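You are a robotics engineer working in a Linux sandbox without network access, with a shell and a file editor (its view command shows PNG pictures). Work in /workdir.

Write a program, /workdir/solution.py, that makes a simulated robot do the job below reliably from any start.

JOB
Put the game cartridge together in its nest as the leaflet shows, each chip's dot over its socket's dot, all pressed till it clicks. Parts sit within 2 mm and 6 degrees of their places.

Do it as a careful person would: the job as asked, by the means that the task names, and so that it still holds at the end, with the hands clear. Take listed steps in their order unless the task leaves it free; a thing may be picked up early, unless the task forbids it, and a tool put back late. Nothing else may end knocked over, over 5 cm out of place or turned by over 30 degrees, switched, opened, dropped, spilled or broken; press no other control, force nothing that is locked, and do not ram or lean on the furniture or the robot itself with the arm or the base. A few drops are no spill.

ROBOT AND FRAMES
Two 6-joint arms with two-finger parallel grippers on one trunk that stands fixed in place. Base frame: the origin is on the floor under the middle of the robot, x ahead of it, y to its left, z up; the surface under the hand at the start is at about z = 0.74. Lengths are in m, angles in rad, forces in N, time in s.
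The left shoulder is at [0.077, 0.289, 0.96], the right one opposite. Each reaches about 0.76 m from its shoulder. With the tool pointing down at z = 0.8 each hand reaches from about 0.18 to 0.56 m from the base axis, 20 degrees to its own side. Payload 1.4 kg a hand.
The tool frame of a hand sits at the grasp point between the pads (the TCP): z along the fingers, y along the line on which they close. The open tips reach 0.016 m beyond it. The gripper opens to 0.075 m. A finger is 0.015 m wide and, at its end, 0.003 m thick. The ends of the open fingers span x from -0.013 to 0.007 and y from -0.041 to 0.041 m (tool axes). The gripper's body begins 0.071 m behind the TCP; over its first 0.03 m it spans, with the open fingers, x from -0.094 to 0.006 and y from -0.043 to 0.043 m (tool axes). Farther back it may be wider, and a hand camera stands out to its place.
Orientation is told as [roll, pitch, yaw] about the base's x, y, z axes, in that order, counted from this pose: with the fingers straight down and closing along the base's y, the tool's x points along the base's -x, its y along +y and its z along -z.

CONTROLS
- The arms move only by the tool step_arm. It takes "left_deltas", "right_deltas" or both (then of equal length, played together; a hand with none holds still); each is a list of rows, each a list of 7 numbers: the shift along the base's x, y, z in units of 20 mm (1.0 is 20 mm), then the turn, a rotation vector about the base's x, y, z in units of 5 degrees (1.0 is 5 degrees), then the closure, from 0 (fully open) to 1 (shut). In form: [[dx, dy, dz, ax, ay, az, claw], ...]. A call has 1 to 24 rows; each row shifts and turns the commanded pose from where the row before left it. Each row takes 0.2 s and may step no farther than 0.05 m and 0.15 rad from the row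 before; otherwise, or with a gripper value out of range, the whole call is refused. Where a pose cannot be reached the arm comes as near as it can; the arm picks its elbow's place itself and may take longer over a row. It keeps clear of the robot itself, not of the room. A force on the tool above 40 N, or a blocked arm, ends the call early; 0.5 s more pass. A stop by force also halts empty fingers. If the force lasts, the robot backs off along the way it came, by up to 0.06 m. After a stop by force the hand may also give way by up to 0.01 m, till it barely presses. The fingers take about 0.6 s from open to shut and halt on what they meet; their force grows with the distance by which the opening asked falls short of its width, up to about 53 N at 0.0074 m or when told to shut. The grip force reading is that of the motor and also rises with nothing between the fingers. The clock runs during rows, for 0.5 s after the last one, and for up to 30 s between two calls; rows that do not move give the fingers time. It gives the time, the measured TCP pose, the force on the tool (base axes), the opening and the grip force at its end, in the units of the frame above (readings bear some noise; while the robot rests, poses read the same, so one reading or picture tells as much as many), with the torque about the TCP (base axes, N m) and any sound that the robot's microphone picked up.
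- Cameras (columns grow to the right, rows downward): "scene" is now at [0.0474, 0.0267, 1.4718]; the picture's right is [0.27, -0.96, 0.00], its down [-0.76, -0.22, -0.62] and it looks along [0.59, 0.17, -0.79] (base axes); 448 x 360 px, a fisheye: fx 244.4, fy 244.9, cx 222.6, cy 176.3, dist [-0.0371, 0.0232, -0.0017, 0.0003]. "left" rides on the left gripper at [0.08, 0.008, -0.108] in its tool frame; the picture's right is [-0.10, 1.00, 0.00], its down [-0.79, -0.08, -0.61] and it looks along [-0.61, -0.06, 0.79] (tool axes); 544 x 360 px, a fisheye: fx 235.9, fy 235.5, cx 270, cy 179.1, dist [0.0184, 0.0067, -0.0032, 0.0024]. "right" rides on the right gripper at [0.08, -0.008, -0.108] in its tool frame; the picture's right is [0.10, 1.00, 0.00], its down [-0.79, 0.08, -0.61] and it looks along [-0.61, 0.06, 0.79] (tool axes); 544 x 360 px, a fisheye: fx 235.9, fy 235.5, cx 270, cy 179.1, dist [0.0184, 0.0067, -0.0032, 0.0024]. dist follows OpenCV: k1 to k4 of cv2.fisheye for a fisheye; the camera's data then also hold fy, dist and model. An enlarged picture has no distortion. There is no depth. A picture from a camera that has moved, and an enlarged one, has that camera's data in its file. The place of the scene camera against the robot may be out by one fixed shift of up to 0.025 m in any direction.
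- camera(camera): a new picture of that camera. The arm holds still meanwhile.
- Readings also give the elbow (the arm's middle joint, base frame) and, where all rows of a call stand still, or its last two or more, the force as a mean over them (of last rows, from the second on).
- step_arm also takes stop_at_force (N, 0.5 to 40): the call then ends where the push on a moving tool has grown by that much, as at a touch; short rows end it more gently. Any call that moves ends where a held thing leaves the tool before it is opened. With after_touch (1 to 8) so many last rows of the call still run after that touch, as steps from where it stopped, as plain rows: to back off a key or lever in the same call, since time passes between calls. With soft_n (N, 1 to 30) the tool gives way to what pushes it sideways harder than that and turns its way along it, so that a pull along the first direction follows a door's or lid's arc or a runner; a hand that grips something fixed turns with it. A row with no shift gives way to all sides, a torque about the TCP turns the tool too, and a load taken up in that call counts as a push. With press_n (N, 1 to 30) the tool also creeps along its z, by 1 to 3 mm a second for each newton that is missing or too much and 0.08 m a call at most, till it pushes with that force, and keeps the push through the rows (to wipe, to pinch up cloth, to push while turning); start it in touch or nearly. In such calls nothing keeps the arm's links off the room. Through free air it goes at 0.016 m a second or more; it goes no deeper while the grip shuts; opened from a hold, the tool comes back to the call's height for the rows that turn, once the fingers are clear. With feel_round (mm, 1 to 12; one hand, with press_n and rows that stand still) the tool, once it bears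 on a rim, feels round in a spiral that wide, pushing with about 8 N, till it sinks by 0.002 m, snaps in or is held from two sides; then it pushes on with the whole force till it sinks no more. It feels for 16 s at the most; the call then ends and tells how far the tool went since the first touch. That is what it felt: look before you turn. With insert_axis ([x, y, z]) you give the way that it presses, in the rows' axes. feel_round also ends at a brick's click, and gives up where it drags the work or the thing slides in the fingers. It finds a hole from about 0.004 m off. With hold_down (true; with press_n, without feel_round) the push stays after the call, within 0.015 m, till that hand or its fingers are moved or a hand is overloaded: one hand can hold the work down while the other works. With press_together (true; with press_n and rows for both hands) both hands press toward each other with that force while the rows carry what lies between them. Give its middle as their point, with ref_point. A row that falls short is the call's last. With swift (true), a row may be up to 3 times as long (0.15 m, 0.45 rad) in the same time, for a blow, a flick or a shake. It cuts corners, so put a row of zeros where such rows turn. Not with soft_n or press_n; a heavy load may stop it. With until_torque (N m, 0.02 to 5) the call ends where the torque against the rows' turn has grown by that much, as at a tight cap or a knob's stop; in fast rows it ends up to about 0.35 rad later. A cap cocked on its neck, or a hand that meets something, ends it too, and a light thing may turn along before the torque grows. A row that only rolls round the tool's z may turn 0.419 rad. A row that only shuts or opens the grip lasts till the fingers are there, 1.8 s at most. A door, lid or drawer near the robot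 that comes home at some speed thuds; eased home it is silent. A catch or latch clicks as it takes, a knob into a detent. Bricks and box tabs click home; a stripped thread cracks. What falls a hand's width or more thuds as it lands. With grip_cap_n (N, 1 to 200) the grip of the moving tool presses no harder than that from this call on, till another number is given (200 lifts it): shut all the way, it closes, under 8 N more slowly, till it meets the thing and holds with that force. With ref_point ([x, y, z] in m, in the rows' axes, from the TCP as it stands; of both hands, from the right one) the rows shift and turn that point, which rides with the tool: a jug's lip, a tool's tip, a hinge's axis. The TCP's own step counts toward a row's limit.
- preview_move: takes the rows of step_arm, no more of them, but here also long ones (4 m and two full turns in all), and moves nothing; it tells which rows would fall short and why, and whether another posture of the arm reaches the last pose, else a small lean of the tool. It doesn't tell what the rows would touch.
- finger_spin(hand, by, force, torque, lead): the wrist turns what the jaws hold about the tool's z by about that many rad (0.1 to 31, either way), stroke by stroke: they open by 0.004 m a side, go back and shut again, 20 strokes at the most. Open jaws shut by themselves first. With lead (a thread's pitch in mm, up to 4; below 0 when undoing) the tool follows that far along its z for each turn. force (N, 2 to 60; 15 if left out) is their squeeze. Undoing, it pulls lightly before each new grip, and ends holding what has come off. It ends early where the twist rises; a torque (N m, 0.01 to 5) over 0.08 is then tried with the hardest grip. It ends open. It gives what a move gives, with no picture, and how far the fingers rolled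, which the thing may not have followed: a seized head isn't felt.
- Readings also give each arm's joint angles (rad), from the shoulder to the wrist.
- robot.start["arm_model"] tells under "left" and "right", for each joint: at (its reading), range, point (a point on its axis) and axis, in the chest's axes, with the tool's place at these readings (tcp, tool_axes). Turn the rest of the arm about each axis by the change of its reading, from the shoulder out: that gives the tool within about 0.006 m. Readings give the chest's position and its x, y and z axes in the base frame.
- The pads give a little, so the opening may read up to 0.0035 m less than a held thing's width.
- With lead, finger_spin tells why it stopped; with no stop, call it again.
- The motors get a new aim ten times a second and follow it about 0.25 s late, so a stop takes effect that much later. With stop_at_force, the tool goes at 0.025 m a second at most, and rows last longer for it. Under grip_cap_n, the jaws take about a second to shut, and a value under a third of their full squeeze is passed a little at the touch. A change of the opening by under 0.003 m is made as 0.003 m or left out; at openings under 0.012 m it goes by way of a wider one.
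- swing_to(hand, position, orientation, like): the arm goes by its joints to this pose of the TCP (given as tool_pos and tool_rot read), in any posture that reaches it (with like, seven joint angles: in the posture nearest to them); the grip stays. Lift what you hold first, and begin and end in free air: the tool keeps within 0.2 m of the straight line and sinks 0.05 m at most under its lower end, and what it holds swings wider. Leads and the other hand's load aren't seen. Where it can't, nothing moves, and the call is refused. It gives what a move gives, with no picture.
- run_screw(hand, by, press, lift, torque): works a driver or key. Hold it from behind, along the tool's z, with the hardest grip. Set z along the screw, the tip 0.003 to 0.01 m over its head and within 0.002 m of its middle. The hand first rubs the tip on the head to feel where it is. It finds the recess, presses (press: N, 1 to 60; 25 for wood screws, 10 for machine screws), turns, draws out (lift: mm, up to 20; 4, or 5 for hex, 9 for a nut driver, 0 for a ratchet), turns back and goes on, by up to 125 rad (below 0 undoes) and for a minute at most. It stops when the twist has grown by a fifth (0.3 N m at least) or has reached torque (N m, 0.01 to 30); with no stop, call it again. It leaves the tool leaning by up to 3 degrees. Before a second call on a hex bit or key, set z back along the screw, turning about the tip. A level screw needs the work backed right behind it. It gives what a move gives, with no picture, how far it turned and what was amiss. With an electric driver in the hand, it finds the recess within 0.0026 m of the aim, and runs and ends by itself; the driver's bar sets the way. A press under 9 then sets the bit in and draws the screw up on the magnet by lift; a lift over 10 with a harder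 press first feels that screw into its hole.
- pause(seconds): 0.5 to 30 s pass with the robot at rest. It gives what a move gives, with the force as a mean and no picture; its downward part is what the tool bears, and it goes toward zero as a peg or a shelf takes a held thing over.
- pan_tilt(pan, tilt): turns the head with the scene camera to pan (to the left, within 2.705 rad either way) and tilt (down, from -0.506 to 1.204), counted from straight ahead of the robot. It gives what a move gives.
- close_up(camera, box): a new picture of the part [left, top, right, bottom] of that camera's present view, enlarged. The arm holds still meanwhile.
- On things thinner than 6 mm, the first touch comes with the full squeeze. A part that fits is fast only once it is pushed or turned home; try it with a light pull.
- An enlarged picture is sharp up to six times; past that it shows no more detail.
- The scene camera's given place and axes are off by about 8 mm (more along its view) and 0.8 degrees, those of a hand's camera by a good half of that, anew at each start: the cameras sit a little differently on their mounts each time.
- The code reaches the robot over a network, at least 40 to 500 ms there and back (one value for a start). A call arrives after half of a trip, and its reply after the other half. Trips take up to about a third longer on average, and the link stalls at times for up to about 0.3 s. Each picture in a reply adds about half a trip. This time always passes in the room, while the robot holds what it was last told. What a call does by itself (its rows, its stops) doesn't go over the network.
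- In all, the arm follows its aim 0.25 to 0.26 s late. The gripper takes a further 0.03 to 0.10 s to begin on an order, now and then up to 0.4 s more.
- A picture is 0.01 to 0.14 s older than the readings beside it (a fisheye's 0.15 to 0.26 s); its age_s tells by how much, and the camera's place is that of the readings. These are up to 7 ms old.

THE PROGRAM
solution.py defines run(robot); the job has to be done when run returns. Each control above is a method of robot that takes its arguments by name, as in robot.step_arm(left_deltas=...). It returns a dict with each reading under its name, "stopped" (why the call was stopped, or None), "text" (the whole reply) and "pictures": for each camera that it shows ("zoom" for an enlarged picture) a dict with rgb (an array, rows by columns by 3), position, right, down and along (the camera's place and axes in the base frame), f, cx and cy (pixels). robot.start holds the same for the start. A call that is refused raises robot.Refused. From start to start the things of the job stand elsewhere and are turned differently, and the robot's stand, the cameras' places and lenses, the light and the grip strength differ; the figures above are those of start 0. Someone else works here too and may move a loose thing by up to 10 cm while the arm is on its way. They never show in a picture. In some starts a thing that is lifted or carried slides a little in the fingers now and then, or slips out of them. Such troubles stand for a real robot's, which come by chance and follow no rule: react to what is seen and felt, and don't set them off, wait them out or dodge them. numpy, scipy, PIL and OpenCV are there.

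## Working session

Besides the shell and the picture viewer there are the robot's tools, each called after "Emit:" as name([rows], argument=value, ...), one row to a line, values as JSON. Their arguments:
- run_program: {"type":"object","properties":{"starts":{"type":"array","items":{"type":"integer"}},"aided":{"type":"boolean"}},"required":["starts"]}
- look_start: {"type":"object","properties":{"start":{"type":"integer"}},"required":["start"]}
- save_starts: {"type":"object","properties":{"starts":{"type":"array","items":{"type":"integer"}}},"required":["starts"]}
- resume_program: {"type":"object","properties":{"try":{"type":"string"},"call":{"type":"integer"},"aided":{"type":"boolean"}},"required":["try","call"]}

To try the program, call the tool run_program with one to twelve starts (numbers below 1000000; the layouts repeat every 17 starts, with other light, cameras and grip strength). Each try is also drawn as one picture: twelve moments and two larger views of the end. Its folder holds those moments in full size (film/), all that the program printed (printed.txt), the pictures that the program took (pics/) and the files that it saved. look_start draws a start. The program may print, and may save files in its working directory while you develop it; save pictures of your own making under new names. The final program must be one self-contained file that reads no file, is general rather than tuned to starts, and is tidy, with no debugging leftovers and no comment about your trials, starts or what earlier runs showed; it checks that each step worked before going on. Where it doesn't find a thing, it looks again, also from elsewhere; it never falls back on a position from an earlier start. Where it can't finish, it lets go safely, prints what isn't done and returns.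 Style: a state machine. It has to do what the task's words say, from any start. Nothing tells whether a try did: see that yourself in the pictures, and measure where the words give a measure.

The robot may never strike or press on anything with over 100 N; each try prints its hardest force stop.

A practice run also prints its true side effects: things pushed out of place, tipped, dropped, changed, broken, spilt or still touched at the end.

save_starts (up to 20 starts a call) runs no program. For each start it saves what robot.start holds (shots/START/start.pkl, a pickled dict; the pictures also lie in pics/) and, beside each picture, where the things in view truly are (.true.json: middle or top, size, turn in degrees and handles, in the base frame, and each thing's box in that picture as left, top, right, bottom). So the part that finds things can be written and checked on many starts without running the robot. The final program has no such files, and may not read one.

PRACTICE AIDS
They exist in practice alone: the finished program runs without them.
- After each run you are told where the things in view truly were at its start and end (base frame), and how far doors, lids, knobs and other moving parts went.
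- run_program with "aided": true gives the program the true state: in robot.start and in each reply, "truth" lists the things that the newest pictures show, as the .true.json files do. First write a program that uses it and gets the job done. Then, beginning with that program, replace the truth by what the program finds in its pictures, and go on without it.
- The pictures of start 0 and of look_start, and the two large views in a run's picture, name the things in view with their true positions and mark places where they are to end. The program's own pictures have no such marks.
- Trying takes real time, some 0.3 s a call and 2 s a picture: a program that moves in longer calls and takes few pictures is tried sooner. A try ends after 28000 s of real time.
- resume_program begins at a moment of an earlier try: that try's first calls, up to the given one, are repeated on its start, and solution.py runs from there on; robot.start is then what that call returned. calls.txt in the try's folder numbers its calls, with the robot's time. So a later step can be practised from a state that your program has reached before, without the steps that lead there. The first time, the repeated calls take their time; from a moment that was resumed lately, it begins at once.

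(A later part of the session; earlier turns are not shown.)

```bash
cd /workdir && cat src/e_bench.py src/c_vision.py
```

```text
# ---------------------------------------------------------------- what stands where

NEAR_BOX, WIDE_BOX = [180, 55, 360, 235], [130, 0, 410, 280]
UNSURE = 6.0 ** 2


def steps_within(limit, step):
    count = min(3, round(limit / step))
    return step * np.arange(-count, count + 1)


def thinned(heights, step):
    kept = []
    for height in heights:
        if not kept or height > kept[-1] + step:
            kept.append(height)
    return kept


class Trouble(Exception):
    """A step did not work."""


class Part:
    """A part of the cartridge, and what is known of its place.

    On its way down it meets its seat's rim at the height `rim` above the seat; once inside, it is
    let go at the height `catch`, and then pressed home. It looks the same at so many `turns`.
    """

    def __init__(self, name, shape, size, holder, seat, rim, catch, grip_depth, turns=1, grip_offsets=(0,)):
        self.name, self.shape, self.size = name, shape, np.array(size)
        self.seat, self.rim, self.catch, self.turns = seat, rim, catch, turns
        self.grip_depth, self.grip_offsets = grip_depth, grip_offsets
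        self.likely_at = holder
        self.pose = None
        self.measured = False
        self.hand = self.in_hand = None
        self.clicked = self.seated = False

    @property
    def top(self):
        return carry(self.pose, (0, 0, self.size[2]))

    @property
    def radius(self):
        return np.hypot(*self.size[:2]) / 2

    @property
    def is_round(self):
        return self.turns > 4


def make_parts():
    """The parts in the leaflet's order. Seats are on the board, but for its own and the shell's."""
    return [
        Part("board", board_shape(), (51, 90, 1.6), BOARD_FOAM, level(0, 0, 11.5), 5.0, 3.0, 2.0),
        Part("game chip", chip_shape(13.86, 40.4, 16, 7.89, 17.92, 31.77), (15.8, 40.4, CHIP_HEIGHT),
             PADS[0], level(13.5, 8, 2.6), 3.1, 1.5, 3.4),
        Part("save chip", chip_shape(13.86, 30.3, 12, 7.89, 12.83, 21.63), (15.8, 30.3, CHIP_HEIGHT),
             PADS[1], level(-13.5, 13, 2.6), 3.1, 1.5, 3.4),
        Part("lock chip", chip_shape(6.5, 20.1, 8, 4.11, 7.75), (8.2, 20.1, CHIP_HEIGHT),
             PADS[2], level(-13, -11.5, 2.6, 90), 3.1, 1.5, 3.4),
        Part("coin cell", cell_shape(), (19.6, 19.6, 3.1), CELL_POST, level(13, -28, 2.8), 3.6, 2.0, 2.5, turns=12),
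        Part("tin shield", shield_shape(), (18.1, 20.05, 5.1), SHIELD_BLOCK, level(-14, -30.5, 1.6), 2.8, 1.4, 3.5,
             turns=2),
        Part("front shell", front_shape(), (58, 100, 12), None, level(0, 0, 13.8), 3.8, 1.8, 6.5,
             grip_offsets=(0, -18, 18)),
    ]


class Bench:
    """The tray and its parts, and the looking that keeps their places up to date."""

    def __init__(self, robot):
        self.robot, self.tray, self.parts = robot, tray_shape(), make_parts()
        self.arms = [Arm(robot, side) for side in ("left", "right")]
        self.head = None

    @property
    def snaps(self):
        return sum(arm.snaps for arm in self.arms)

    @property
    def pops(self):
        return sum(arm.pops for arm in self.arms)

    def seat_of(self, part):
        """The part's place in the cartridge; of several like turns, the one nearest to how it lies."""
        board, shell = self.parts[0], self.parts[-1]
        seat = part.seat if part in (board, shell) else board.pose @ part.seat
        return max((seat @ level(0, 0, 0, 360 * k / part.turns) for k in range(part.turns)),
                   key=lambda turned: turned[:3, 0] @ part.pose[:3, 0])

    def solids(self, without=None):
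        placed = [part for part in self.parts if part.pose is not None and part is not without]
        return [(self.tray, np.eye(4))] + [(part.shape, part.pose) for part in placed]

    def edges_of(self, view, shape, frame):
        edges = view.unhidden(shape, frame, self.solids())
        return Shape().include(edges, chosen=view.clear(view.project(edges.points)))

    def landmarks(self, view):
        edges = view.unhidden(mat_shape(view.camera[:3, 3]).include(self.tray), np.eye(4), self.solids())
        for part in self.parts:
            if part.measured:
                edges.include(view.unhidden(part.shape, part.pose, self.solids()))
        return edges

    def enlarge(self, camera, box):
        return self.robot.close_up(camera=camera, box=box)["pictures"]["zoom"]

    # The head's camera

    def head_view(self, point, half_width):
        """An enlarged picture around a point on the tray."""
        lens = self.robot.start["pictures"]["scene"]
        ray = carry(inverse(self.head), point)
        off_axis = np.hypot(ray[0], ray[1]) + 1e-9
        middle = np.array([lens["cx"], lens["cy"]]) + lens["f"] * np.arctan2(off_axis, ray[2]) * ray[:2] / off_axis
        half = lens["f"] * half_width / np.linalg.norm(ray)
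        middle = np.clip(middle, half, np.array(lens["rgb"].shape[1::-1]) - half)
        return View(self.enlarge("scene", np.r_[middle - half, middle + half].round().astype(int).tolist()), self.head)

    def find_tray(self, pan):
        self.robot.pan_tilt(pan=pan, tilt=1.08)
        picture = self.enlarge("scene", [114, 70, 334, 290])
        given = camera_pose(picture)
        ahead = given[:3, 3] + given[:3, 2] * (MAT_HEIGHT - given[2, 3]) / given[2, 2]
        view = View(picture, inverse(pose(ahead)) @ given)
        edges = view.unhidden(self.tray, np.eye(4), self.solids())
        guesses = view.search(edges, [level(0, 0, 0, yaw) for yaw in range(-44, 45, 2)], 260, 2.5)
        fits = [view.fit(edges, np.zeros(3), spread((400, 400, 20), (1, 1, 40)), guess) for guess in guesses]
        self.head = inverse(max(fits, key=lambda fit: fit.matched).motion) @ view.camera
        view = self.head_view((-25, -45, 0), 135)
        self.register(view, np.zeros(3), spread(15, 1.5))
        self.head = view.camera
        seen = given @ inverse(self.head)
        for arm in self.arms:
            arm.base = inverse(level(seen[0, 3], seen[1, 3], MAT_HEIGHT, yaw_of(seen)))
        return view.registered

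    def search_tray(self, part):
        """Poses at which the head's camera sees something like the part: the likeliest first."""
        if part.radius > 40:
            middles, reach, cell = [(-55, 0, 0)], np.array([190, 290]), 2.2
        else:
            middles, reach, cell = itertools.product((-135, 30), (-210, -70, 70, 210), [0]), np.array([90, 80]), 0.9
        found = []
        for middle in middles:
            view = self.head_view(middle, reach.max() + 20)
            self.mask_others(view, part)
            found += self.seek(view, part, middle, reach, cell)
        return [place for place, fit in sorted(found, key=lambda entry: -entry[1].matched) if fit.quality > 0.4]

    def mask_others(self, view, part):
        """Leaves the small parts out of the search for another part."""
        corners = np.array(list(itertools.product((-0.5, 0.5), (-0.5, 0.5), (0, 1))))
        for other in self.parts[1:-1]:
            if other is not part:
                view.cover(carry(pose(other.likely_at) if other.pose is None else other.pose, corners * other.size), 1)

    # The hands' cameras

    def register(self, view, centre, doubt):
        """Corrects the view's camera so that the known things lie where it shows them."""
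        edges = self.landmarks(view)
        pixels, size = view.project(edges.points), view.rgb.shape[0]
        edges = Shape().include(edges, chosen=(np.abs(pixels - size / 2) < 0.6 * size).all(1))
        inside = Shape().include(edges, chosen=view.clear(view.project(edges.points)))
        fit, rich = view.fit(edges, centre, doubt), len(inside.points) > 80
        for slack, good_enough in (0, 0.7 if np.trace(doubt) < 4 else 2), (4, 0.6 * rich), (12, 0.55 * rich):
            if fit.quality < good_enough:
                wider = doubt + spread(slack, slack / 4)
                reach, rise, yaw = np.sqrt([wider[0, 0] + wider[1, 1], wider[2, 2], wider[5, 5]])
                guesses = [twist(np.array([0, 0, z, 0, 0, a]), centre)
                           for z in steps_within(2 * rise, 5) for a in steps_within(2 * yaw, 0.03)]
                for guess in view.search(inside, guesses, 6 + 3 * reach, 1.0 if reach < 10 else 1.5):
                    other = view.fit(edges, centre, wider, guess, (14, 10, 7, 5, 4, 3, 2, 2))
                    fit = other if other.matched > fit.matched else fit
        view.registered = fit.quality > 0.45 and (rich or np.trace(doubt) < UNSURE)
        if view.registered:
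            view.camera = inverse(fit.motion) @ view.camera
        return fit

    def calibrate(self, arm):
        """Finds where the hand's camera sits, from the fingers in its picture."""
        picture, upright = self.enlarge(arm.side, NEAR_BOX), pose(axes=DOWN)
        view = View(picture, upright @ inverse(arm.chain.forward(arm.angles)[0]) @ camera_pose(picture))
        edges = Shape().include(fingers_shape(arm.opening), upright)
        guesses = view.search(edges, [pose((0, 0, z)) for z in range(-16, 17, 4)], 22, 0.7)
        fit = max((view.fit(edges, np.zeros(3), spread(8, 0.5), guess) for guess in guesses),
                  key=lambda fit: fit.matched)
        note("mount", fit.quality)
        if fit.quality > 0.6:
            arm.camera = upright @ inverse(fit.motion) @ view.camera

    def look(self, arm, box=NEAR_BOX):
        """A picture from the hand, which corrects the hand's place if it shows known things."""
        doubt = arm.expect()
        if box is NEAR_BOX and np.trace(doubt) > UNSURE:
            self.look(arm, WIDE_BOX)
            doubt = arm.expect()
        tips = arm.tips
        view = View(self.enlarge(arm.side, box), tips @ arm.camera)
        for side, heights in itertools.product((-1, 1), ((-0.3, 27), (27, 85))):
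            view.cover(carry(tips, finger_corners(side, arm.opening, heights)))
        view.cover(carry(tips, list(itertools.product((7, -90), (-65, 65), (-80, -100)))))
        self.carry_along(arm)
        fit = self.register(view, tips[:3, 3], doubt)
        if view.registered:
            arm.correct(view.camera @ inverse(arm.camera), fit.information)
            self.carry_along(arm)
        return view

    def carry_along(self, arm):
        for part in self.parts:
            if part.hand is arm:
                part.pose = arm.tips @ part.in_hand

    def refit(self, view, part, doubt):
        """Corrects a part's pose within the doubt. Tells how well it then matches the picture."""
        fit = view.fit(self.edges_of(view, part.shape, part.pose), part.top, doubt)
        if fit.quality > 0.4:
            part.pose = fit.motion @ part.pose
        return fit.quality

    def lies_in_seat(self, view, part):
        """Whether the part lies inside its seat's rim. If so, its pose is corrected."""
        seat, before = self.seat_of(part), part.pose
        play = 0.1 if part.clicked else 0.3
        fits = []
        for height in 0, part.catch, part.rim:
            part.pose = raised(seat, height)
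            edges = self.edges_of(view, part.shape, part.pose)
            fits.append((view.fit(edges, part.top, spread((play, play, 1.5), (1, 1, 1))), part.pose))
        best, start = max(fits, key=lambda entry: entry[0].quality)
        turns = [twist(np.r_[0, 0, 0, 0, 0, yaw * DEG], part.top) for yaw in range(-15, 16, 5)]
        for guess in [] if part.clicked else view.search(edges, turns, 9, 0.6):
            other = view.fit(edges, part.top, spread((5, 5, 1), (3, 3, 8)), guess)
            if other.quality > best.quality + 0.15:
                best, start = other, part.pose
        offset = gap(best.motion @ start, seat)
        note("rest", best.quality, offset * U, part.clicked)
        inside = (best.quality > 0.45 and np.hypot(*offset[:2]) < 1.3 and offset[2] < part.rim
                  and np.hypot(*offset[3:5]) < 7 * DEG and (abs(offset[5]) < 5 * DEG or part.is_round))
        part.pose = best.motion @ start if inside else before
        return inside

    def levels_near(self, point, reach, without):
        """The heights of what a part could lie on near this point."""
        inside = np.minimum(point[:2] - MAT_LOW, MAT_HIGH - point[:2]).min()
        heights = {height for height, near in ((0, inside > -reach), (TABLE, inside < reach)) if near}
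        for shape, place in self.solids(without):
            local = carry(inverse(place), point)[:2]
            near = (np.maximum(shape.boxes[:, 0, :2] - local, local - shape.boxes[:, 1, :2]) < reach).all(1)
            heights |= set(np.round(place[2, 3] + shape.boxes[near, 1, 2], 1))
        return sorted(height for height in heights if height < 30)

    def find_near(self, view, part, point, reach):
        """The part's pose near a point and how well it matches: level, unless a tilt fits far better."""
        point = np.array(point, float)
        found = []
        for height in thinned(self.levels_near(point, reach, part), 2.5):
            found += self.seek(view, part, np.r_[point[:2], height], reach, 0.6 if part.radius < 40 else 1.0)
        found.sort(key=lambda entry: -entry[1].matched)
        if not found:
            return None, 0.0
        place, best = found[0]
        for holder in PADS + (BOARD_FOAM, CELL_POST, SHIELD_BLOCK):
            if np.linalg.norm(place[:3, 3] - holder) < 5 and best.quality > 0.5:
                return self.lay_on(view, part, place, holder[2])
        heights = self.levels_near(place[:3, 3], part.radius, part)
        place, quality = max((self.lay_on(view, part, place, height) for height in heights), key=lambda entry: entry[1])
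        if len(heights) > 1:
            loose = [self.settle(view, part, start, spread((3, 3, 2), (6, 6, 5)), (12, 9, 7, 5, 4, 3, 2, 2))
                     for start, _ in found[:4]]
            tilted, gain = max(loose, key=lambda entry: entry[1])
            note("tilted", quality, gain, tilt_of(tilted), tilted[:3, 3])
            if gain > quality + 0.12:
                return tilted, gain
        return place, quality

    def lay_on(self, view, part, place, height):
        """The pose and match of the part if it lies level at this height, on the same line of sight."""
        top, eye = carry(place, (0, 0, part.size[2])), view.camera[:3, 3]
        top = eye + (top - eye) * (height + part.size[2] - eye[2]) / (top[2] - eye[2])
        return self.settle(view, part, level(*top[:2], height, yaw_of(place)), spread((2, 2, 0.05), (0.05, 0.05, 3)))

    def settle(self, view, part, place, doubt, reaches=(5, 4, 3, 2, 2)):
        edges = view.unhidden(part.shape, place, [(part.shape, place)])
        fit = view.fit(edges, carry(place, (0, 0, part.size[2])), doubt, reaches=reaches)
        return fit.motion @ place, fit.matched / max(fit.seen, 0.6 * len(edges.points))

    def seek(self, view, part, point, reach, cell):
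        """Poses of a level part near a point, turned any way, with their fits: the best first."""
        frame = pose(point)
        edges = Shape().include(part.shape, frame)
        step = min(6, np.degrees(2.5 * cell / (part.size[1] / 2)))
        guesses = [frame @ level(0, 0, 0, yaw) @ inverse(frame) for yaw in np.arange(0, 360 / part.turns, step)]
        found = []
        for guess in view.search(edges, guesses, reach, cell, 4):
            place = guess @ frame
            fit = view.fit(view.unhidden(part.shape, place, [(part.shape, place)]), place[:3, 3],
                           spread((3, 3, 0.3), (0.3, 0.3, 5)), reaches=(5, 4, 3, 2, 2))
            found.append((fit.motion @ place, fit))
        return sorted(found, key=lambda entry: -entry[1].matched)


# ---------------------------------------------------------------- fitting shapes to pictures

def camera_pose(picture):
    left, _, right = np.linalg.svd(np.c_[picture["right"], picture["down"], picture["along"]])
    return pose(1000 * np.array(picture["position"]), left @ right)


def slopes(image, blur):
    smooth = cv2.GaussianBlur(image.astype(np.float32), (0, 0), blur)
    return cv2.Sobel(smooth, -1, 1, 0) / 8, cv2.Sobel(smooth, -1, 0, 1) / 8


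def sample(image, pixels, method=cv2.INTER_LINEAR):
    return cv2.remap(image, pixels.astype(np.float32), None, method, borderMode=cv2.BORDER_REPLICATE)


class Fit:
    """The motion that lays a shape on a picture, and how well it then agrees with it."""

    def __init__(self, motion, information, matched, seen):
        self.motion, self.information, self.matched, self.seen = motion, information, matched, seen
        self.quality = matched / max(seen, 20)


class View:
    """An enlarged picture, with the pose of its camera."""

    DIRECTIONS = 16

    def __init__(self, picture, camera):
        self.rgb, self.camera = picture["rgb"], camera
        self.focal, self.middle = picture["f"], np.array([picture["cx"], picture["cy"]])
        self.registered = False
        self.covered = np.zeros(self.rgb.shape[:2], np.uint8)
        self.slopes = {blur: slopes(self.rgb, blur) for blur in (1.0, 1.6)}

    def project(self, points):
        local = (points - self.camera[:3, 3]) @ self.camera[:3, :3]
        return local[..., :2] / np.maximum(local[..., 2:], 1) * self.focal + self.middle

    def cover(self, corners, margin=3):
        """Leaves out the part of the picture that a convex body hides."""
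        hull = cv2.convexHull(np.round(self.project(corners)).astype(np.int32))
        cv2.fillConvexPoly(self.covered, hull, 1)
        cv2.polylines(self.covered, [hull], True, 1, 2 * margin)

    def clear(self, pixels):
        size = np.array(self.rgb.shape[1::-1])
        held = np.clip(pixels, 0, size - 1).astype(int)
        inside = ((pixels > 4) & (pixels < size - 5)).all(-1)
        return inside & (self.covered[held[..., 1], held[..., 0]] == 0)

    def unhidden(self, shape, frame, solids):
        """The edges of a shape that none of the solids, (shape, pose) pairs, hides."""
        points = carry(frame, shape.points)
        seen = np.ones(len(points), bool)
        for solid, place in solids:
            starts = carry(inverse(place), points)[:, None]
            rays = carry(inverse(place), self.camera[:3, 3]) - starts + 1e-9
            low, high = (solid.boxes[:, 0] + 0.1 - starts) / rays, (solid.boxes[:, 1] - 0.1 - starts) / rays
            enter, leave = np.minimum(low, high).max(2), np.maximum(low, high).min(2)
            seen &= ~(leave > np.maximum(enter, 0) + 1e-3).any(1)
        return Shape().include(shape, frame, seen)

    def find_edges(self, points, tangents, shades, reach):
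        """For each point, the picture's edge nearest to it, sought across its direction."""
        pixels = self.project(points)
        along = self.project(points + 0.1 * tangents) - pixels
        normals = np.c_[along[:, 1], -along[:, 0]] / (np.linalg.norm(along, axis=1)[:, None] + 1e-9)
        offsets = np.arange(-reach - 1, reach + 1.01, 0.5)
        grid = pixels[:, None] + offsets[:, None] * normals[:, None]
        dx, dy = (sample(s, grid, cv2.INTER_CUBIC) for s in self.slopes[1.0 if reach < 6 else 1.6])
        nx, ny = normals[:, None, :1], normals[:, None, 1:]
        across, askew = dx * nx + dy * ny, dx * ny - dy * nx
        strength = np.sqrt((across ** 2).mean(2))
        before, here, after = strength[:, :-2], strength[:, 1:-1], strength[:, 2:]
        fitting = (across.sum(2) * shades[:, None] >= 0) & (strength > 1.5 * np.sqrt((askew ** 2).mean(2)))
        peaks = (here >= before) & (here > after) & (here > 1.2) & fitting[:, 1:-1]
        merit = peaks * np.sqrt(here) * np.exp(-0.5 * (offsets[1:-1] / (0.6 * reach)) ** 2)
        best = np.arange(len(points)), merit.argmax(1)
        bend = before[best] - 2 * here[best] + after[best] - 1e-9
        offset = offsets[1:-1][best[1]] + np.clip(0.25 * (before[best] - after[best]) / bend, -0.5, 0.5)
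        found = pixels + offset[:, None] * normals
        seen = self.clear(pixels)
        weights = here[best] / (here[best] + 4) * (merit[best] > 0) * seen * self.clear(found)
        return found, normals, weights, seen

    def fit(self, edges, centre, doubt, guess=np.eye(4), reaches=(7, 5, 4, 3, 2, 2)):
        """Moves the edges about the centre, within the doubt (a covariance), onto the picture's."""
        if len(edges.points) < 10:
            return Fit(guess, np.zeros((6, 6)), 0, 0)
        prior, motion, axes = np.linalg.inv(doubt), guess, self.camera[:3, :3]
        for reach in reaches:
            found, normals, weights, seen = self.find_edges(
                carry(motion, edges.points), edges.tangents @ motion[:3, :3].T, edges.shades, reach)
            for _ in range(3):
                points, pivot = carry(motion, edges.points), carry(motion, centre)
                local = (points - self.camera[:3, 3]) @ axes
                depth = np.maximum(local[:, 2:], 1)
                errors = ((self.project(points) - found) * normals).sum(1)
                push = np.c_[normals, -(normals * local[:, :2] / depth).sum(1)] * self.focal / depth @ axes.T
                jacobian = np.c_[push, np.cross(points - pivot, push)]
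                trust = weights / (1 + (errors / (0.3 * reach)) ** 2)
                information = jacobian.T @ (jacobian * trust[:, None])
                moved = np.r_[pivot - centre, rotation_vector(motion[:3, :3])]
                step = np.linalg.solve(information + prior, -jacobian.T @ (trust * errors) - prior @ moved)
                motion = twist(step, pivot) @ motion
        return Fit(motion, information, int(((np.abs(errors) < 1) & (weights > 0)).sum()), int(seen.sum()))

    def edge_maps(self, corner, cells, cell):
        """Seen from above on the corner's level: the strength of edges, by direction and shade."""
        rows, columns = np.mgrid[0:cells[0], 0:cells[1]]
        pixels = self.project(corner + cell * np.dstack([rows, columns, 0 * rows]))
        footprint = cell * self.focal / np.linalg.norm(corner - self.camera[:3, 3])
        dy, dx = slopes(sample(cv2.GaussianBlur(self.rgb, (0, 0), 0.35 * footprint), pixels), 0.8)
        total = (dx ** 2 + dy ** 2).mean(2) + 1
        clear, widen, maps = self.clear(pixels), np.ones((3, 3), np.uint8), {}
        half = self.DIRECTIONS // 2
        for k in range(half):
            across = dx * np.float32(np.cos(k * np.pi / half)) + dy * np.float32(np.sin(k * np.pi / half))
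            power = (across ** 2).mean(2)
            strength = np.sqrt(power) / (np.sqrt(power) + 4) * (power / total) ** 3
            rising = across.sum(2) > 0
            for keys, keep in ((((k, 0), (k + half, 0)), 1), (((k, 1), (k + half, -1)), rising),
                               (((k, -1), (k + half, 1)), ~rising)):
                layer = (strength * keep).astype(np.float32)
                layer = 0.5 * (layer + cv2.dilate(layer, widen))
                layer = (layer - 0.7 * cv2.blur(layer, (11, 11))) * clear
                maps.update(dict.fromkeys(keys, layer))
        return maps

    def search(self, edges, guesses, reach, cell, count=3):
        """The best few of the guesses (motions of the edges), each also shifted level by up to reach."""
        if len(edges.points) < 10:
            return []
        chosen = np.linspace(0, len(edges.points) - 1, min(len(edges.points), 160)).astype(int)
        eye, plane = self.camera[:3, 3], np.median(edges.points[:, 2])

        def flatten(points):
            return (eye + (points - eye) * (plane - eye[2]) / (points[..., 2:] - eye[2]))[..., :2]

        points = np.array([carry(guess, edges.points[chosen]) for guess in guesses])
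        tangents = np.array([edges.tangents[chosen] @ guess[:3, :3].T for guess in guesses])
        flat = flatten(points)
        along = flatten(points + 0.1 * tangents) - flat
        bins = np.round(np.arctan2(along[..., 0], -along[..., 1]) * self.DIRECTIONS / (2 * np.pi))
        bins = bins.astype(int) % self.DIRECTIONS
        steps = np.ceil(np.ones(2) * reach / cell).astype(int)
        origin = flat.min((0, 1))
        starts = np.round((flat - origin) / cell).astype(int)
        size = 2 * steps + 1
        maps = self.edge_maps(np.r_[origin - steps * cell, plane], starts.max((0, 1)) + size, cell)
        ranked = []
        for guess, corners, directions, places in zip(guesses, starts, bins, points):
            score = np.zeros(size, np.float32)
            for (i, j), direction, shade in zip(corners, directions, edges.shades[chosen]):
                score += maps[direction, shade][i:i + size[0], j:j + size[1]]
            for _ in range(2):
                peak = np.array(np.unravel_index(score.argmax(), size))
                shift = np.r_[(peak - steps) * cell, 0]
                ranked.append((score.max(), pose(shift) @ guess, places + shift))
                cv2.circle(score, (int(peak[1]), int(peak[0])), 4, -1e3, -1)
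        best = []
        for _, motion, places in sorted(ranked, key=lambda entry: -entry[0]):
            if all(np.linalg.norm(places - other, axis=1).mean() > 3 * cell for _, other in best):
                best.append((motion, places))
                if len(best) == count:
                    break
        return [motion for motion, _ in best]
```

```bash
cd /workdir && cat src/f_plan.py src/g_skills.py
```

```text
# ---------------------------------------------------------------- choosing grips and ways

PITCHES = range(-20, 46, 5)
TRAVEL_HEIGHT = 42.0
RELAY_COST = 3.0


def tips_on(point, yaw_deg, pitch_deg, depth):
    """The hand that reaches the depth below a point, with the dipped part of its pads round it."""
    x, height = np.mgrid[-16:FINGER_FRONT:0.2, -PAD_REACH:12:0.2].reshape(2, -1)
    outline = x > np.minimum(FINGER_BACK, finger_section(0)[0] - 0.842 * height)
    pad = carry(hand_pose((0, 0, 0), 0, pitch_deg), np.c_[x, 0 * x, -height][outline])
    lowest = pad[:, 2].min()
    middle = pad[pad[:, 2] < lowest + depth, 0].mean()
    return level(*point, yaw_deg) @ hand_pose((-middle, 0, -lowest - depth), 0, pitch_deg)


def hand_points(opening):
    """Points on the fingers, the gripper's body, the wrist and the camera."""
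    points = []
    for side, height in itertools.product((-1, 1), (-0.6, 2, 4, 7, 11, 18, 27, 50)):
        back, inner, outer = finger_section(height)
        for x in np.linspace(back + 0.7, FINGER_FRONT - 0.3, 7 if height < 12 else 3):
            points += [(x, side * (opening / 2 + y), -height) for y in (inner, outer)]
    points += itertools.product((-94, -44, 6), (-55, 0, 55), (-87, -130))
    points += itertools.product((-85, -5), (-35, 35), (-190, -260))
    points += itertools.product((65, 105), (-30, 30), (-100, -135))
    return np.array(points)


class Grip:
    """A way for one arm to hold a part: the fingertips' pose in the part's frame."""

    def __init__(self, arm, tips, width, cost=0.0):
        self.arm, self.tips, self.width, self.cost = arm, tips, width, cost


def grip_on(part):
    """The grip that the part is held with, if it is."""
    return part.hand and Grip(part.hand, inverse(part.in_hand), part.hand.opening)


class Planner:
    def __init__(self, bench):
        self.bench = bench

    def grips(self, part):
        grips = []
        for yaw, pitch, offset in itertools.product((0, 90, 180, 270), PITCHES, part.grip_offsets):
            width = part.size[1 - yaw // 90 % 2]
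            if width < FULL_OPENING - 12:
                tips = tips_on((0, offset, part.size[2]), yaw, pitch, part.grip_depth)
                cost = (pitch / 25) ** 2 + abs(offset) / 15 + (width < 12)
                grips += [Grip(arm, tips, width, cost) for arm in self.bench.arms]
        return grips

    def blocked(self, frames, opening, part=None, margin=0.3):
        """Whether the hand, at each of these poses, would meet something other than the part."""
        points = hand_points(opening) @ np.swapaxes(frames[:, :3, :3], 1, 2) + frames[:, None, :3, 3]
        x, y, z = np.moveaxis(points, 2, 0)
        over_mat = ((points[..., :2] > MAT_LOW) & (points[..., :2] < MAT_HIGH)).all(2)
        hit = z < np.where(over_mat, 0, TABLE) - 0.5
        hit |= (x > LEAFLET_FOOT + LEAFLET_LEAN * z - 6 - 3 * margin) & (np.abs(y) < 220) & (z < 270)
        for shape, place in self.bench.solids(without=part):
            local = carry(inverse(place), points)
            for low, high in shape.boxes:
                hit |= ((local > low - margin) & (local < high + (margin, margin, -0.3))).all(2)
        return hit.any(1)

    def crowding(self, frames, opening, part):
        """What it costs to work close to other things; infinite where the hand does not fit."""
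        return np.where(self.blocked(frames, opening, part), np.inf, self.blocked(frames, opening, part, 2.2) * 0.7)

    def room(self, tips, width, part):
        """By how much the fingers can open around a part."""
        return max([3.5] + [room for room in (5, 7, 10) if not self.blocked(tips[None], width + room, part, 1)[0]])

    def strain(self, arm, frames):
        """What it costs the arm to work at each of these poses; infinite out of its reach."""
        cost = np.zeros(len(frames))
        for height in 0, 20:
            angles, reached = arm.solve(raised(frames, height))
            room = np.minimum(angles - arm.chain.low, arm.chain.high - angles) / (0.15, 0.15, 0.45, 0.15, 0.15, 0.15)
            cost += np.where(reached, 1.2 * (np.maximum(0, 1 - room) ** 2).sum(1), np.inf)
        return cost

    def costs(self, part, grips, places):
        """For each grip and each place of the part: the cost, and which of its like turns is meant."""
        turned = np.array([[place @ level(0, 0, 0, 360 * k / part.turns) for k in range(part.turns)] for place in places])
        costs = np.zeros((len(grips), len(places), part.turns))
        for arm, width in {(grip.arm, grip.width) for grip in grips}:
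            chosen = [k for k, grip in enumerate(grips) if (grip.arm, grip.width) == (arm, width)]
            frames = np.array([turned @ grips[k].tips for k in chosen]).reshape(-1, 4, 4)
            cost = self.strain(arm, frames)
            open_to = np.flatnonzero(np.isfinite(cost))
            cost[open_to] += self.crowding(frames[open_to], width + 3.5, part)
            costs[chosen] = cost.reshape(len(chosen), len(places), part.turns)
        costs += np.array([grip.cost for grip in grips])[:, None, None] / 2
        return costs.min(2), turned[np.arange(len(places)), costs.argmin(2)]

    def relay_places(self, part):
        """Level places, turned every way, where the part may be put down to be taken anew."""
        others = [carry(place, box) for shape, place in self.bench.solids(without=part)
                  for low, high in shape.boxes for box in [list(itertools.product(*zip(low, high)))]]
        low, high = np.min(others, 1)[:, :2], np.max(others, 1)[:, :2]
        room = part.radius + 6
        spots = [(x, y, 0) for x, y in itertools.product((-120, -75), range(-175, 176, 35))
                 if np.linalg.norm(np.maximum(0, np.maximum(low - (x, y), (x, y) - high)), axis=1).min() > max(room, 28)]
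        spots = sorted(spots, key=lambda spot: np.linalg.norm(spot))[:6]
        if part.size[2] == CHIP_HEIGHT:
            spots += [pad for pad in PADS if not any(
                np.linalg.norm(place[:2, 3] - pad[:2]) < 45 for _, place in self.bench.solids(without=part))]
        return [level(*spot, yaw) for spot in spots for yaw in range(0, 360 // part.turns, 30)]

    def resting_place(self, part, held):
        """A free place that the hand can bring the part to."""
        costs, poses = self.costs(part, [held], self.relay_places(part))
        if not np.isfinite(costs.min()):
            raise Trouble("there is no free place in reach")
        return poses[0, costs.argmin()]

    def route(self, part, seat, held=None):
        """The first leg of the best way to the seat: a grip, the part's pose in it, and where it goes."""
        grips = self.grips(part) + ([held] if held else [])
        places = [part.pose, seat]
        for widen in False, True:
            if widen:
                places += self.relay_places(part)
            costs, poses = self.costs(part, grips, places)
            if held:
                costs[:, 0] = np.inf
                costs[-1, 0] = 0
            legs = (costs[:, :, None] + costs[:, None]).min(0)
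            detour = np.array([np.linalg.norm(place[:3, 3] - part.pose[:3, 3]) / 400 for place in places])
            rest = np.full(len(places), np.inf)
            for _ in range(3):
                rest[1] = 0
                rest = RELAY_COST + detour + (legs + rest).min(1)
            rest[:2] = np.inf, 0
            totals = costs[:, :1] + costs + rest
            if totals.min() < RELAY_COST + 1:
                break
        if not np.isfinite(totals.min()):
            raise Trouble("no arm can bring it to its seat")
        grip, place = np.unravel_index(totals.argmin(), totals.shape)
        return grips[grip], poses[grip, 0], poses[grip, place], place == 1

    def viewpoint(self, point, height, arms, avoid_yaws=()):
        """One of the arms (the first by choice) and a pose from which its camera sees the point."""
        choices = list(itertools.product(range(-120, 121, 30), range(-15, 46, 10)))
        frames = np.array([hand_pose(np.add(point, (0, 0, height)), *choice) @ pose((-0.25 * height, 0, 0))
                           for choice in choices])
        barred = self.blocked(frames, FULL_OPENING)
        costs = np.array([self.strain(arm, frames) + np.where(barred, np.inf, rank) + [
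            (pitch / 20) ** 2 + abs(yaw - yaw_of(arm.tips)) / 200 + 3 * any(abs(yaw - other) < 50 for other in avoid_yaws)
            for yaw, pitch in choices] for rank, arm in enumerate(arms)])
        if not np.isfinite(costs.min()):
            raise Trouble("no hand gets there to look")
        arm, choice = np.unravel_index(costs.argmin(), costs.shape)
        return arms[arm], frames[choice]

    def pressing_pose(self, part, seat, arms):
        """One of the arms (the first by choice) and a pose with its shut fingers on the seated part."""
        choices = list(itertools.product(range(-180, 180, 15), PITCHES))
        frames = np.array([tips_on(carry(seat, (0, 0, part.size[2])), *choice, 0.3) for choice in choices])
        crowding = self.crowding(frames, 0, part)
        costs = np.array([self.strain(arm, frames) + crowding + 3 * rank + [
            (pitch / 20) ** 2 + abs(yaw - yaw_of(arm.tips)) / 200 for yaw, pitch in choices]
            for rank, arm in enumerate(arms)])
        if not np.isfinite(costs.min()):
            raise Trouble("no hand gets there to press")
        arm, choice = np.unravel_index(costs.argmin(), costs.shape)
        return arms[arm], frames[choice]


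# ---------------------------------------------------------------- handling the parts

GRIP_FORCE = 30
PRESS_FORCES = 8, 16, 22, 27, 32
HOVER = 3.5


def tolerance(frame, across, along, height, tilt_deg, yaw_deg):
    """Scales a pose's error so that 1 is just good enough; x and y are the frame's, made level."""
    axes = rotation((0, 0, yaw_of(frame) * DEG))
    limits = np.array([across, along, height, tilt_deg * DEG, tilt_deg * DEG, yaw_deg * DEG])
    return np.kron(np.eye(2), axes.T) / limits[:, None]


def squeezed(in_hand):
    """A part's pose in the hand once the pads have centred it and turned its sides square to them."""
    side = np.abs(in_hand[1, :2]).argmax()
    normal = in_hand[:3, side] * np.sign(in_hand[1, side])
    return twist(np.r_[0, -in_hand[1, 3], 0, np.cross(normal, (0, 1, 0))], in_hand[:3, 3]) @ in_hand


class Grasp:
    """How the held part lay in the hand when last measured, and how well its picture matched."""

    def __init__(self, in_hand, opening):
        self.in_hand, self.opening, self.quality = in_hand, opening, 0.0


class Hands:
    """What a hand does with a part. One hand works at a time, and the other waits aside."""

    def __init__(self, bench, planner):
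        self.bench, self.planner = bench, planner
        self.active = None
        self.grasp = None

    @property
    def arms(self):
        return sorted(self.bench.arms, key=lambda arm: arm is not self.active)

    # Getting about

    def rise(self, arm, height=TRAVEL_HEIGHT):
        """Straight up, or, at the end of the arm's reach, up and toward its shoulder."""
        short = height - arm.tips[2, 3]
        inward = (carry(arm.footing(), arm.chain.pivots[0]) - arm.tips[:3, 3]) * (1, 1, 0)
        goals = [pose(max(short, 12) * ((0, 0, 1) + share * inward / np.linalg.norm(inward))) @ arm.tips
                 for share in (0, 0.3, 0.6, 1)]
        return short < 4 or arm.move(goals[arm.solve(goals)[1].argmax()], speed=80)

    def park(self, arm):
        if not self.rise(arm, 110):
            self.rise(arm, 70)
        arm.move(arm.footing() @ hand_pose((270, 400 if arm.side == "left" else -400, 930), 0, 0), speed=200)
        if self.active is arm:
            self.active = None

    def go(self, arm, goal, speed):
        if not arm.move(goal, speed):
            raise Trouble("the arm did not get there")

    def travel(self, arm, goal, opening=None):
        """To a pose over the tray, above all that stands on it, with the other arm out of the way."""
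        if self.active not in (None, arm):
            self.park(self.active)
        self.active = arm
        if not (self.rise(arm) and self.rise(arm)):
            raise Trouble("the hand did not rise")
        if opening is not None:
            arm.closure = 1 - min(opening, FULL_OPENING) / FULL_OPENING
        self.go(arm, raised(goal, max(0, TRAVEL_HEIGHT - goal[2, 3])), 150)

    def sight(self, arm, box=NEAR_BOX):
        view = self.bench.look(arm, box)
        if not view.registered:
            raise Trouble("the hand's camera shows nothing known")
        return view

    def steer(self, arm, observe, limits, tries):
        """Looks and corrects till the hand is where observe() wants it. Returns the scaled error."""
        for attempt in range(tries + 1):
            wanted = gap(observe(), arm.tips)
            error = np.linalg.norm(limits @ wanted)
            note("steer", wanted * U, error)
            if error < 1 + 0.07 * attempt or attempt == tries:
                return error
            if not arm.nudge(wanted, limits):
                raise Trouble("the arm was stopped")

    def land(self, arm, observe, limits, depth):
        """Lines the hand up on the shoulder's arc through the pose that observe() gives, and sinks past it."""
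        slant = arm.slant()
        limits = limits.copy()
        limits[[0, 1, 3, 4, 5], 2] -= limits[[0, 1, 3, 4, 5]] @ slant
        goal = None

        def hover():
            nonlocal goal
            goal = observe()
            return twist(HOVER * slant, goal[:3, 3]) @ goal

        self.go(arm, raised(hover(), 1), 40)
        if self.steer(arm, hover, limits, 10) > 3:
            raise Trouble("the hand does not line up")
        arm.sink(arm.tips[2, 3] - goal[2, 3] + depth)

    # Taking a part

    def pick(self, part, grip):
        arm, bench = grip.arm, self.bench

        def observe(height):
            if bench.refit(self.sight(arm, WIDE_BOX), part, spread((1, 1, 0.1), (0.1, 0.1, 2))) < 0.4:
                raise Trouble("it is not where it was")
            return raised(part.pose @ grip.tips, height)

        room = self.planner.room(part.pose @ grip.tips, grip.width, part)
        aside = max(0.6, 0.15 * room)
        self.travel(arm, raised(part.pose @ grip.tips, 25), grip.width + room)
        self.go(arm, observe(part.grip_depth + 6), 60)
        if self.steer(arm, lambda: observe(part.grip_depth + 5), tolerance(arm.tips, 2, aside, 3, 2.5, 3), 4) > 2.5:
            raise Trouble("the hand does not get over it")
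        self.go(arm, part.pose @ grip.tips, 20)
        if self.steer(arm, lambda: observe(0), tolerance(arm.tips, 1.8, aside, 0.55, 2.5, 3), 8) > 2.5:
            raise Trouble("the fingers do not get round it")
        before = inverse(arm.tips) @ part.pose
        arm.emptied = False
        arm.set_opening(0, grip_cap_n=GRIP_FORCE)
        note("closed", arm.opening, gap(arm.tips, part.pose @ grip.tips) * U)
        part.measured = part.clicked = False
        if abs(arm.opening + 0.8 - grip.width) > 2.5:
            arm.set_opening(grip.width + room)
            raise Trouble("the fingers missed it")
        part.hand, part.in_hand = arm, squeezed(before)
        self.grasp = Grasp(part.in_hand, arm.opening)
        self.watch(part, spread((0.4, 0.1, 0.05), (0.3, 0.4, 0.3)))
        self.grasp.in_hand = part.in_hand
        self.go(arm, raised(arm.tips, 14), 40)
        self.watch(part)

    def holds(self, part):
        return part.hand is not None and not part.hand.emptied and part.hand.opening > self.grasp.opening - 2.5

    def watch(self, part, doubt=spread((0.15, 0.1, 0.15), (0.3, 0.6, 0.3))):
        """Looks at the part in the hand, and at what lies beyond it."""
        arm, grasp = part.hand, self.grasp
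        if not self.holds(part):
            raise Trouble("it slipped out of the fingers")
        part.in_hand = grasp.in_hand
        view = self.bench.look(arm)
        axes = np.kron(np.eye(2), arm.tips[:3, :3])
        doubt = axes @ doubt @ axes.T
        edges = self.bench.edges_of(view, part.shape, part.pose)
        fit = view.fit(edges, part.top, doubt)
        if fit.quality < 0.7 * grasp.quality:
            swings = [twist(np.r_[0, 0, z, angle * DEG * arm.tips[:3, 1]], arm.tips[:3, 3])
                      for z in (-4, -2, 0, 2) for angle in range(-32, 33, 8)]
            others = [view.fit(edges, part.top, 4 * doubt, guess) for guess in view.search(edges, swings, 10, 0.6)]
            note("SLID?", fit.quality, [round(o.quality, 2) for o in others], grasp.quality)
            fit = max([fit] + [other for other in others if other.matched > 1.3 * fit.matched], key=lambda f: f.matched)
        if fit.quality < 0.35:
            return view
        part.pose = fit.motion @ part.pose
        part.in_hand = inverse(arm.tips) @ part.pose
        slide = gap(part.in_hand, grasp.in_hand)
        note("watch", fit.quality, fit.seen, slide * U)
        grasp.quality = max(fit.quality, 0.9 * grasp.quality)
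        extent = np.linalg.norm(slide[:3]) + np.linalg.norm(slide[3:]) * part.size[0] / 2
        if extent > 1:
            note("SLID", slide * U)
            grasp.in_hand = part.in_hand
        if extent > 3:
            raise Trouble("it slid in the fingers")
        return view

    # Putting it down

    def let_down(self, part, seat):
        """Lines the part up over its seat and lowers it. Tells whether it got inside the rim."""
        def observe():
            if not self.watch(part).registered:
                raise Trouble("the hand's camera shows nothing known")
            return raised(seat, part.rim - 0.4) @ inverse(part.in_hand)

        arm, snaps = part.hand, self.bench.snaps
        self.land(arm, observe, tolerance(seat, 0.4, 0.4, 2.5, 2, 10 if part.is_round else 23 / part.radius), 5)
        observe()
        part.clicked = self.bench.snaps > snaps

        # The picture tells the part's distance only roughly: it may lie elsewhere on its line of sight.
        offset, ray = gap(part.pose, seat)[:3], part.top - (arm.tips @ arm.camera)[:3, 3]
        to_catch, to_rim = ((height - offset[2]) * ray / ray[2] for height in (part.catch, part.rim))
        against_inside = to_catch[2] ** 2 + (np.hypot(*(offset + to_catch)[:2]) / 0.7) ** 2
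        against_rim = to_rim[2] ** 2 + (max(0, 1 - np.hypot(*(offset + to_rim)[:2])) / 0.4) ** 2 + 2
        note("landed", gap(part.pose, seat) * U, against_inside, against_rim)
        if part.clicked or against_inside < min(against_rim, 9):
            return True
        if part.radius < 40 and abs(to_rim[2]) < 4:
            self.grasp.in_hand = inverse(arm.tips) @ pose(0.6 * to_rim) @ part.pose
        return False

    def set_down(self, part, place):
        arm = part.hand
        for height in 14, 5:
            self.bench.look(arm, WIDE_BOX)
            self.go(arm, raised(place, height) @ inverse(part.in_hand), 50)
        self.bench.look(arm, WIDE_BOX)
        arm.move(raised(place, -4) @ inverse(part.in_hand), speed=20, free=False)
        arm.push(3)
        registered = self.bench.look(arm, WIDE_BOX).registered
        note("set", gap(part.pose, place) * U)
        if registered and part.pose[2, 3] > place[2, 3] + 6:
            raise Trouble("something lies where it was to be put down")

    def release(self, part):
        arm = part.hand
        self.bench.carry_along(arm)
        width = self.grasp.opening + 0.8
        arm.set_opening(max(width + self.planner.room(arm.tips, width, part), 12.5))
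        part.hand, part.likely_at = None, part.pose[:3, 3]
        arm.move(raised(arm.tips, 16), speed=50)

    def press(self, part, seat):
        """Presses on a part with shut fingers, harder and harder till it clicks."""
        arm, goal = self.planner.pressing_pose(part, seat, self.arms)

        def observe():
            self.sight(arm)
            return raised(goal, part.catch)

        self.travel(arm, raised(goal, 15), 0)
        self.land(arm, observe, tolerance(goal, *np.clip(part.size[:1] / 8, 0.9, 2).repeat(2), 2.5, 3, 6), 3)
        snaps, errors = arm.snaps, arm.errors.copy()
        for force in PRESS_FORCES:
            if not arm.push(force) or arm.snaps > snaps:
                break
        note("bore", force, arm.reading[arm.side + "_wrist_force"])
        arm.push(0)
        arm.errors = errors
        arm.move(raised(arm.tips, 16), speed=50)
        part.clicked |= arm.snaps > snaps
```

```bash
cd /workdir && cat src/h_job.py dev.py build.py ed.py; ls; ls tries 2>/dev/null | tail -30
```

```text
# ---------------------------------------------------------------- the job

SETBACKS_PER_PART = 10


class Job:
    """The state machine: each state does one step, checks it and returns the next state."""

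    def __init__(self, robot):
        self.robot = robot
        self.bench = Bench(robot)
        self.planner = Planner(self.bench)
        self.hands = Hands(self.bench, self.planner)
        self.part = None
        self.grip = self.place = self.to_seat = None
        self.setbacks = self.presses = self.rechecks = 0
        self.looked_from, self.candidates = [], []

    def run(self):
        state = self.survey
        while state:
            note("STATE", state.__name__, self.part and self.part.name)
            try:
                state = state()
            except (Trouble, self.robot.Refused, np.linalg.LinAlgError) as trouble:
                state = self.recover(trouble)

    def survey(self):
        """Finds the tray, and the front shell, which may lie anywhere on it."""
        for arm in self.bench.arms:
            self.hands.park(arm)
        if not any(self.bench.find_tray(pan) for pan in (0.0, 0.3, -0.3)):
            raise Trouble("the tray is not in sight")
        shell = self.bench.parts[-1]
        for place in self.bench.search_tray(shell)[:1]:
            shell.pose, shell.likely_at = place, place[:3, 3]
        return self.calibrate

    def calibrate(self):
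        """Each hand measures its camera's mount and looks at the nest."""
        for arm in self.bench.arms[::-1]:
            yaws = []
            while arm.camera is None or not self.bench.look(arm, WIDE_BOX).registered:
                if len(yaws) == 3:
                    raise Trouble(f"the {arm.side} hand's camera can't be matched to the tray")
                frame = self.planner.viewpoint((0, 0, 10), 90, [arm], yaws)[1]
                yaws.append(yaw_of(frame))
                self.hands.travel(arm, frame, FULL_OPENING)
                self.bench.calibrate(arm)
        return self.next_part

    def next_part(self):
        """Takes the next part of the leaflet. If one has popped out again, all are pressed once more."""
        parts = self.bench.parts
        fitted = [part for part in parts if part.clicked]
        if self.bench.snaps - self.bench.pops < len(fitted) and all(part.seated for part in fitted):
            self.rechecks += 1
            for part in parts[-1:] if parts[-1].clicked else fitted:
                part.seated = False
        self.part = next((part for part in parts if not part.seated), None)
        self.setbacks, self.presses, self.looked_from, self.candidates = 0, 0, [], []
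        return self.locate if self.part and self.rechecks < 3 else self.withdraw

    def locate(self):
        """Looks closely where the part is likely to be."""
        part, bench = self.part, self.bench
        if part.likely_at is None:
            return self.search
        part.measured = False
        arm, frame = self.planner.viewpoint(part.likely_at, 70, self.hands.arms, self.looked_from)
        self.looked_from.append(yaw_of(frame))
        self.hands.travel(arm, frame, FULL_OPENING)
        view = self.hands.sight(arm)
        bench.mask_others(view, part)
        for reach in 12, 55:
            place, quality = bench.find_near(view, part, part.likely_at, reach)
            note("seek", reach, quality, place is not None and np.r_[place[:3, 3], yaw_of(place), tilt_of(place)])
            if quality > 0.62:
                part.pose, part.likely_at = place, place[:3, 3]
                self.looked_from, self.candidates = [], []
                near_seat = np.hypot(*gap(place, bench.seat_of(part))[:2]) < 5
                if near_seat and self.presses < 2 and bench.lies_in_seat(view, part):
                    return self.press
                return self.plan
        if len(self.looked_from) % 2 == 0:
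            part.likely_at = None
        raise Trouble("it is not where it was expected")

    def search(self):
        """Looks over the whole tray with the head's camera."""
        self.part.pose = None
        if not self.candidates:
            if self.hands.active:
                self.hands.park(self.hands.active)
            self.candidates = self.bench.search_tray(self.part)[:2]
        if not self.candidates:
            raise Trouble("it is nowhere on the tray")
        self.part.likely_at, self.looked_from = self.candidates.pop(0)[:3, 3], []
        return self.locate

    def plan(self):
        """Chooses the arm and the grip, and whether the part must be put down on its way."""
        part = self.part
        seat = raised(self.bench.seat_of(part), part.catch)
        self.grip, turned, self.place, self.to_seat = self.planner.route(part, seat, grip_on(part))
        if self.to_seat:
            self.place = raised(self.place, -part.catch)
        note("route", self.grip.arm.side, self.grip.width, yaw_of(turned @ self.grip.tips), np.degrees(np.arcsin(-self.grip.tips[2, 0])), self.to_seat, self.place[:3, 3], yaw_of(self.place @ self.grip.tips))
        if part.hand:
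            return self.carry
        part.pose, part.measured = turned, True
        return self.pick

    def pick(self):
        self.hands.pick(self.part, self.grip)
        return self.carry

    def carry(self):
        part = self.part
        self.hands.travel(part.hand, raised(self.place, 25) @ inverse(part.in_hand))
        self.hands.watch(part)
        return self.insert if self.to_seat else self.set_down

    def set_down(self):
        """Puts the part down, so that it can be taken with another grip."""
        self.hands.set_down(self.part, self.place)
        self.hands.release(self.part)
        return self.locate

    def insert(self):
        part, hands = self.part, self.hands
        hands.go(part.hand, raised(self.place, part.rim + 12) @ inverse(part.in_hand), 60)
        for attempt in range(4):
            if attempt:
                hands.go(part.hand, raised(part.hand.tips, 12), 40)
            if hands.let_down(part, self.place):
                break
        hands.release(part)
        self.presses = 0
        return self.inspect

    def inspect(self):
        """Measures how the part lies in its seat. All but the board must have clicked."""
        part, bench = self.part, self.bench
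        part.measured = False
        if not bench.lies_in_seat(self.hands.sight(self.hands.active), part):
            raise Trouble("it is not in its seat")
        seat = bench.seat_of(part)
        if part.clicked:
            part.pose = seat
        elif part is bench.parts[0] and part.pose[2, 3] < seat[2, 3] + 1:
            part.pose = level(*part.pose[:2, 3], seat[2, 3], yaw_of(part.pose))
        elif self.presses < 2:
            return self.press
        else:
            raise Trouble("it does not go home")
        part.measured = part.seated = True
        return self.next_part

    def press(self):
        self.presses += 1
        self.hands.press(self.part, self.bench.seat_of(self.part))
        return self.inspect

    def recover(self, trouble):
        """Decides how to go on after a step has failed."""
        note("TROUBLE", trouble)
        part = self.part
        self.setbacks += 1
        if part and part.hand and not self.hands.holds(part):
            part.likely_at = part.hand.tips[:3, 3] * (1, 1, 0)
            part.hand = part.pose = None
        if self.setbacks <= SETBACKS_PER_PART:
            return self.survey if part is None else self.plan if part.hand else self.locate
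        if self.setbacks == SETBACKS_PER_PART + 1:
            print(f"Giving up on {'the ' + part.name if part else 'the job'}: {trouble}.")
            return self.put_away if part and part.hand else self.withdraw
        return self.withdraw if self.setbacks == SETBACKS_PER_PART + 2 else self.report

    def put_away(self):
        """Lays down a part that could not be fitted."""
        part = self.part
        place = self.planner.resting_place(part, grip_on(part))
        self.hands.travel(part.hand, raised(place, 25) @ inverse(part.in_hand))
        self.hands.set_down(part, place)
        return self.withdraw

    def withdraw(self):
        if self.part and self.part.hand:
            self.hands.release(self.part)
        if self.hands.active:
            self.hands.park(self.hands.active)
        return self.report

    def report(self):
        missing = [part.name for part in self.bench.parts if not part.seated]
        print("Not in place: " + ", ".join(missing) + "." if missing else "The cartridge is together.")


def run(robot):
    Job(robot).run()
import pickle, time
np.set_printoptions(precision=2,suppress=True,linewidth=220)
VIEWS=[];STATE=dict(n=0,t=0,draw=None)
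U=np.array([1,1,1,57.3,57.3,57.3]);LOG=[]
def note(*a):
    LOG.append(' '.join([f"[{STATE['n']} {STATE['t']:.0f}s]"]+[str(round(float(x),2) if isinstance(x,(float,np.floating)) else x) for x in a]))
    if STATE['draw']: print(LOG[-1][:300])
    if not STATE['draw']: open('log.txt','a').write(LOG[-1]+'\n')
class Recorder:
    def __init__(s,robot): s._r=robot;s.start=robot.start;s.Refused=robot.Refused;s.log=[]
    def __getattr__(s,m):
        def call(**k):
            r=getattr(s._r,m)(**k);STATE['n']+=1;STATE['t']=r.get('time_s',STATE['t'])
            s.log.append((m,k,{**r,'pictures':{c:{a:b for a,b in p.items() if a!='rgb'} for c,p in r.get('pictures',{}).items()}}))
            if r.get('stopped'): note('STOPPED',r['stopped'])
            if m=='step_arm':
                for l in r['text'].splitlines():
                    if not l.startswith(('stop','time_s','left','right','chest','head ')): note('TEXT',l[:400])
            return r
        return call
    def save(s):
        if not STATE['draw']: pickle.dump(dict(start=s.start,log=s.log),open('rec.pkl','wb'))
_reg=Bench.register
def _register(self,view,centre,doubt):
    c0=view.camera.copy();fit=_reg(self,view,centre,doubt)
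    m=np.r_[carry(inverse(fit.motion),centre)-centre,-rotation_vector(fit.motion[:3,:3])/DEG]
    note('  reg q',fit.quality,fit.seen,m,'sd',np.sqrt(np.diag(doubt))[:3].round(1));STATE['view']=view
    if STATE['draw']: STATE['draw'](self,view)
    return fit
Bench.register=_register
_refit=Bench.refit
def _refit2(self,view,*a,**k):
    q=_refit(self,view,*a,**k)
    if STATE['draw']: STATE['draw'](self,view)
    return q
Bench.refit=_refit2
_seat=Bench.lies_in_seat
def _seat2(self,view,*a):
    q=_seat(self,view,*a)
    if STATE['draw']: STATE['draw'](self,view)
    return q
Bench.lies_in_seat=_seat2
_near=Bench.find_near
def _near2(self,view,part,*a):
    f=_near(self,view,part,*a)
    if STATE['draw'] and f[0] is not None:
        o=part.pose;part.pose=f[0];STATE['draw'](self,view);part.pose=o
    return f
Bench.find_near=_near2
_watch=Hands.watch
def _watch2(self,*a,**k):
    v=_watch(self,*a,**k)
    if STATE['draw']: STATE['draw'](self.bench,v)
    return v
Hands.watch=_watch2
def run(robot):
    rec=Recorder(robot)
    try: Job(rec).run()
    finally: rec.save()
import glob,sys,re
src=''.join(open(f).read() for f in sorted(glob.glob('/workdir/src/[a-y]_*.py')))
open('/workdir/core.py','w').write(src.rstrip()+'\n')
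if 'final' in sys.argv: src=re.sub(r'(?m)^ *note\(.*\n','',src)
if len(sys.argv)>1:
    open('/workdir/solution.py','w').write(src.rstrip()+'\n'+''.join('\n\n'+open(f).read() for f in sys.argv[1:] if f!='final'))
def rep(f,a,b,n=1):
    f=f if '/' in f or f.endswith('.py') else [x for x in __import__('glob').glob('/workdir/src/'+f+'_*.py')][0]
    s=open(f).read();assert s.count(a)>=1,('missing',f,a[:60]);assert n==0 or s.count(a)==n,('count',s.count(a),a[:60]);open(f,'w').write(s.replace(a,b))
def between(f,a,b,new):
    f=f if '/' in f or f.endswith('.py') else [x for x in __import__('glob').glob('/workdir/src/'+f+'_*.py')][0]
    s=open(f).read();i=s.index(a);j=s.index(b,i) if b else len(s);open(f,'w').write(s[:i]+new+s[j:])
an1.py
an2.py
an3.py
an4.py
an5.py
an6.py
ba.py
board.pkl
build.py
cl.py
col.py
core.py
crop.py
dev.py
dv.py
e1.py
ed.py
fingcam.pkl
hold.py
kin0.py
lg.py
m_board.py
m_fing.py
m_fing2.py
m_fing3.py
m_front.py
m_misc.py
m_nest.py
m_small.py
mat.py
mat2.py
mat3.py
mat4.py
mock.py
mont.py
nest.pkl
nud.py
off.py
pics
replay.py
runs
sh.py
shots
small.pkl
sol012.py
sol013.py
solution.py
src
st.py
start0
t1.py
t2.py
t3.py
v
x1.py
x2.py
x3.py
```

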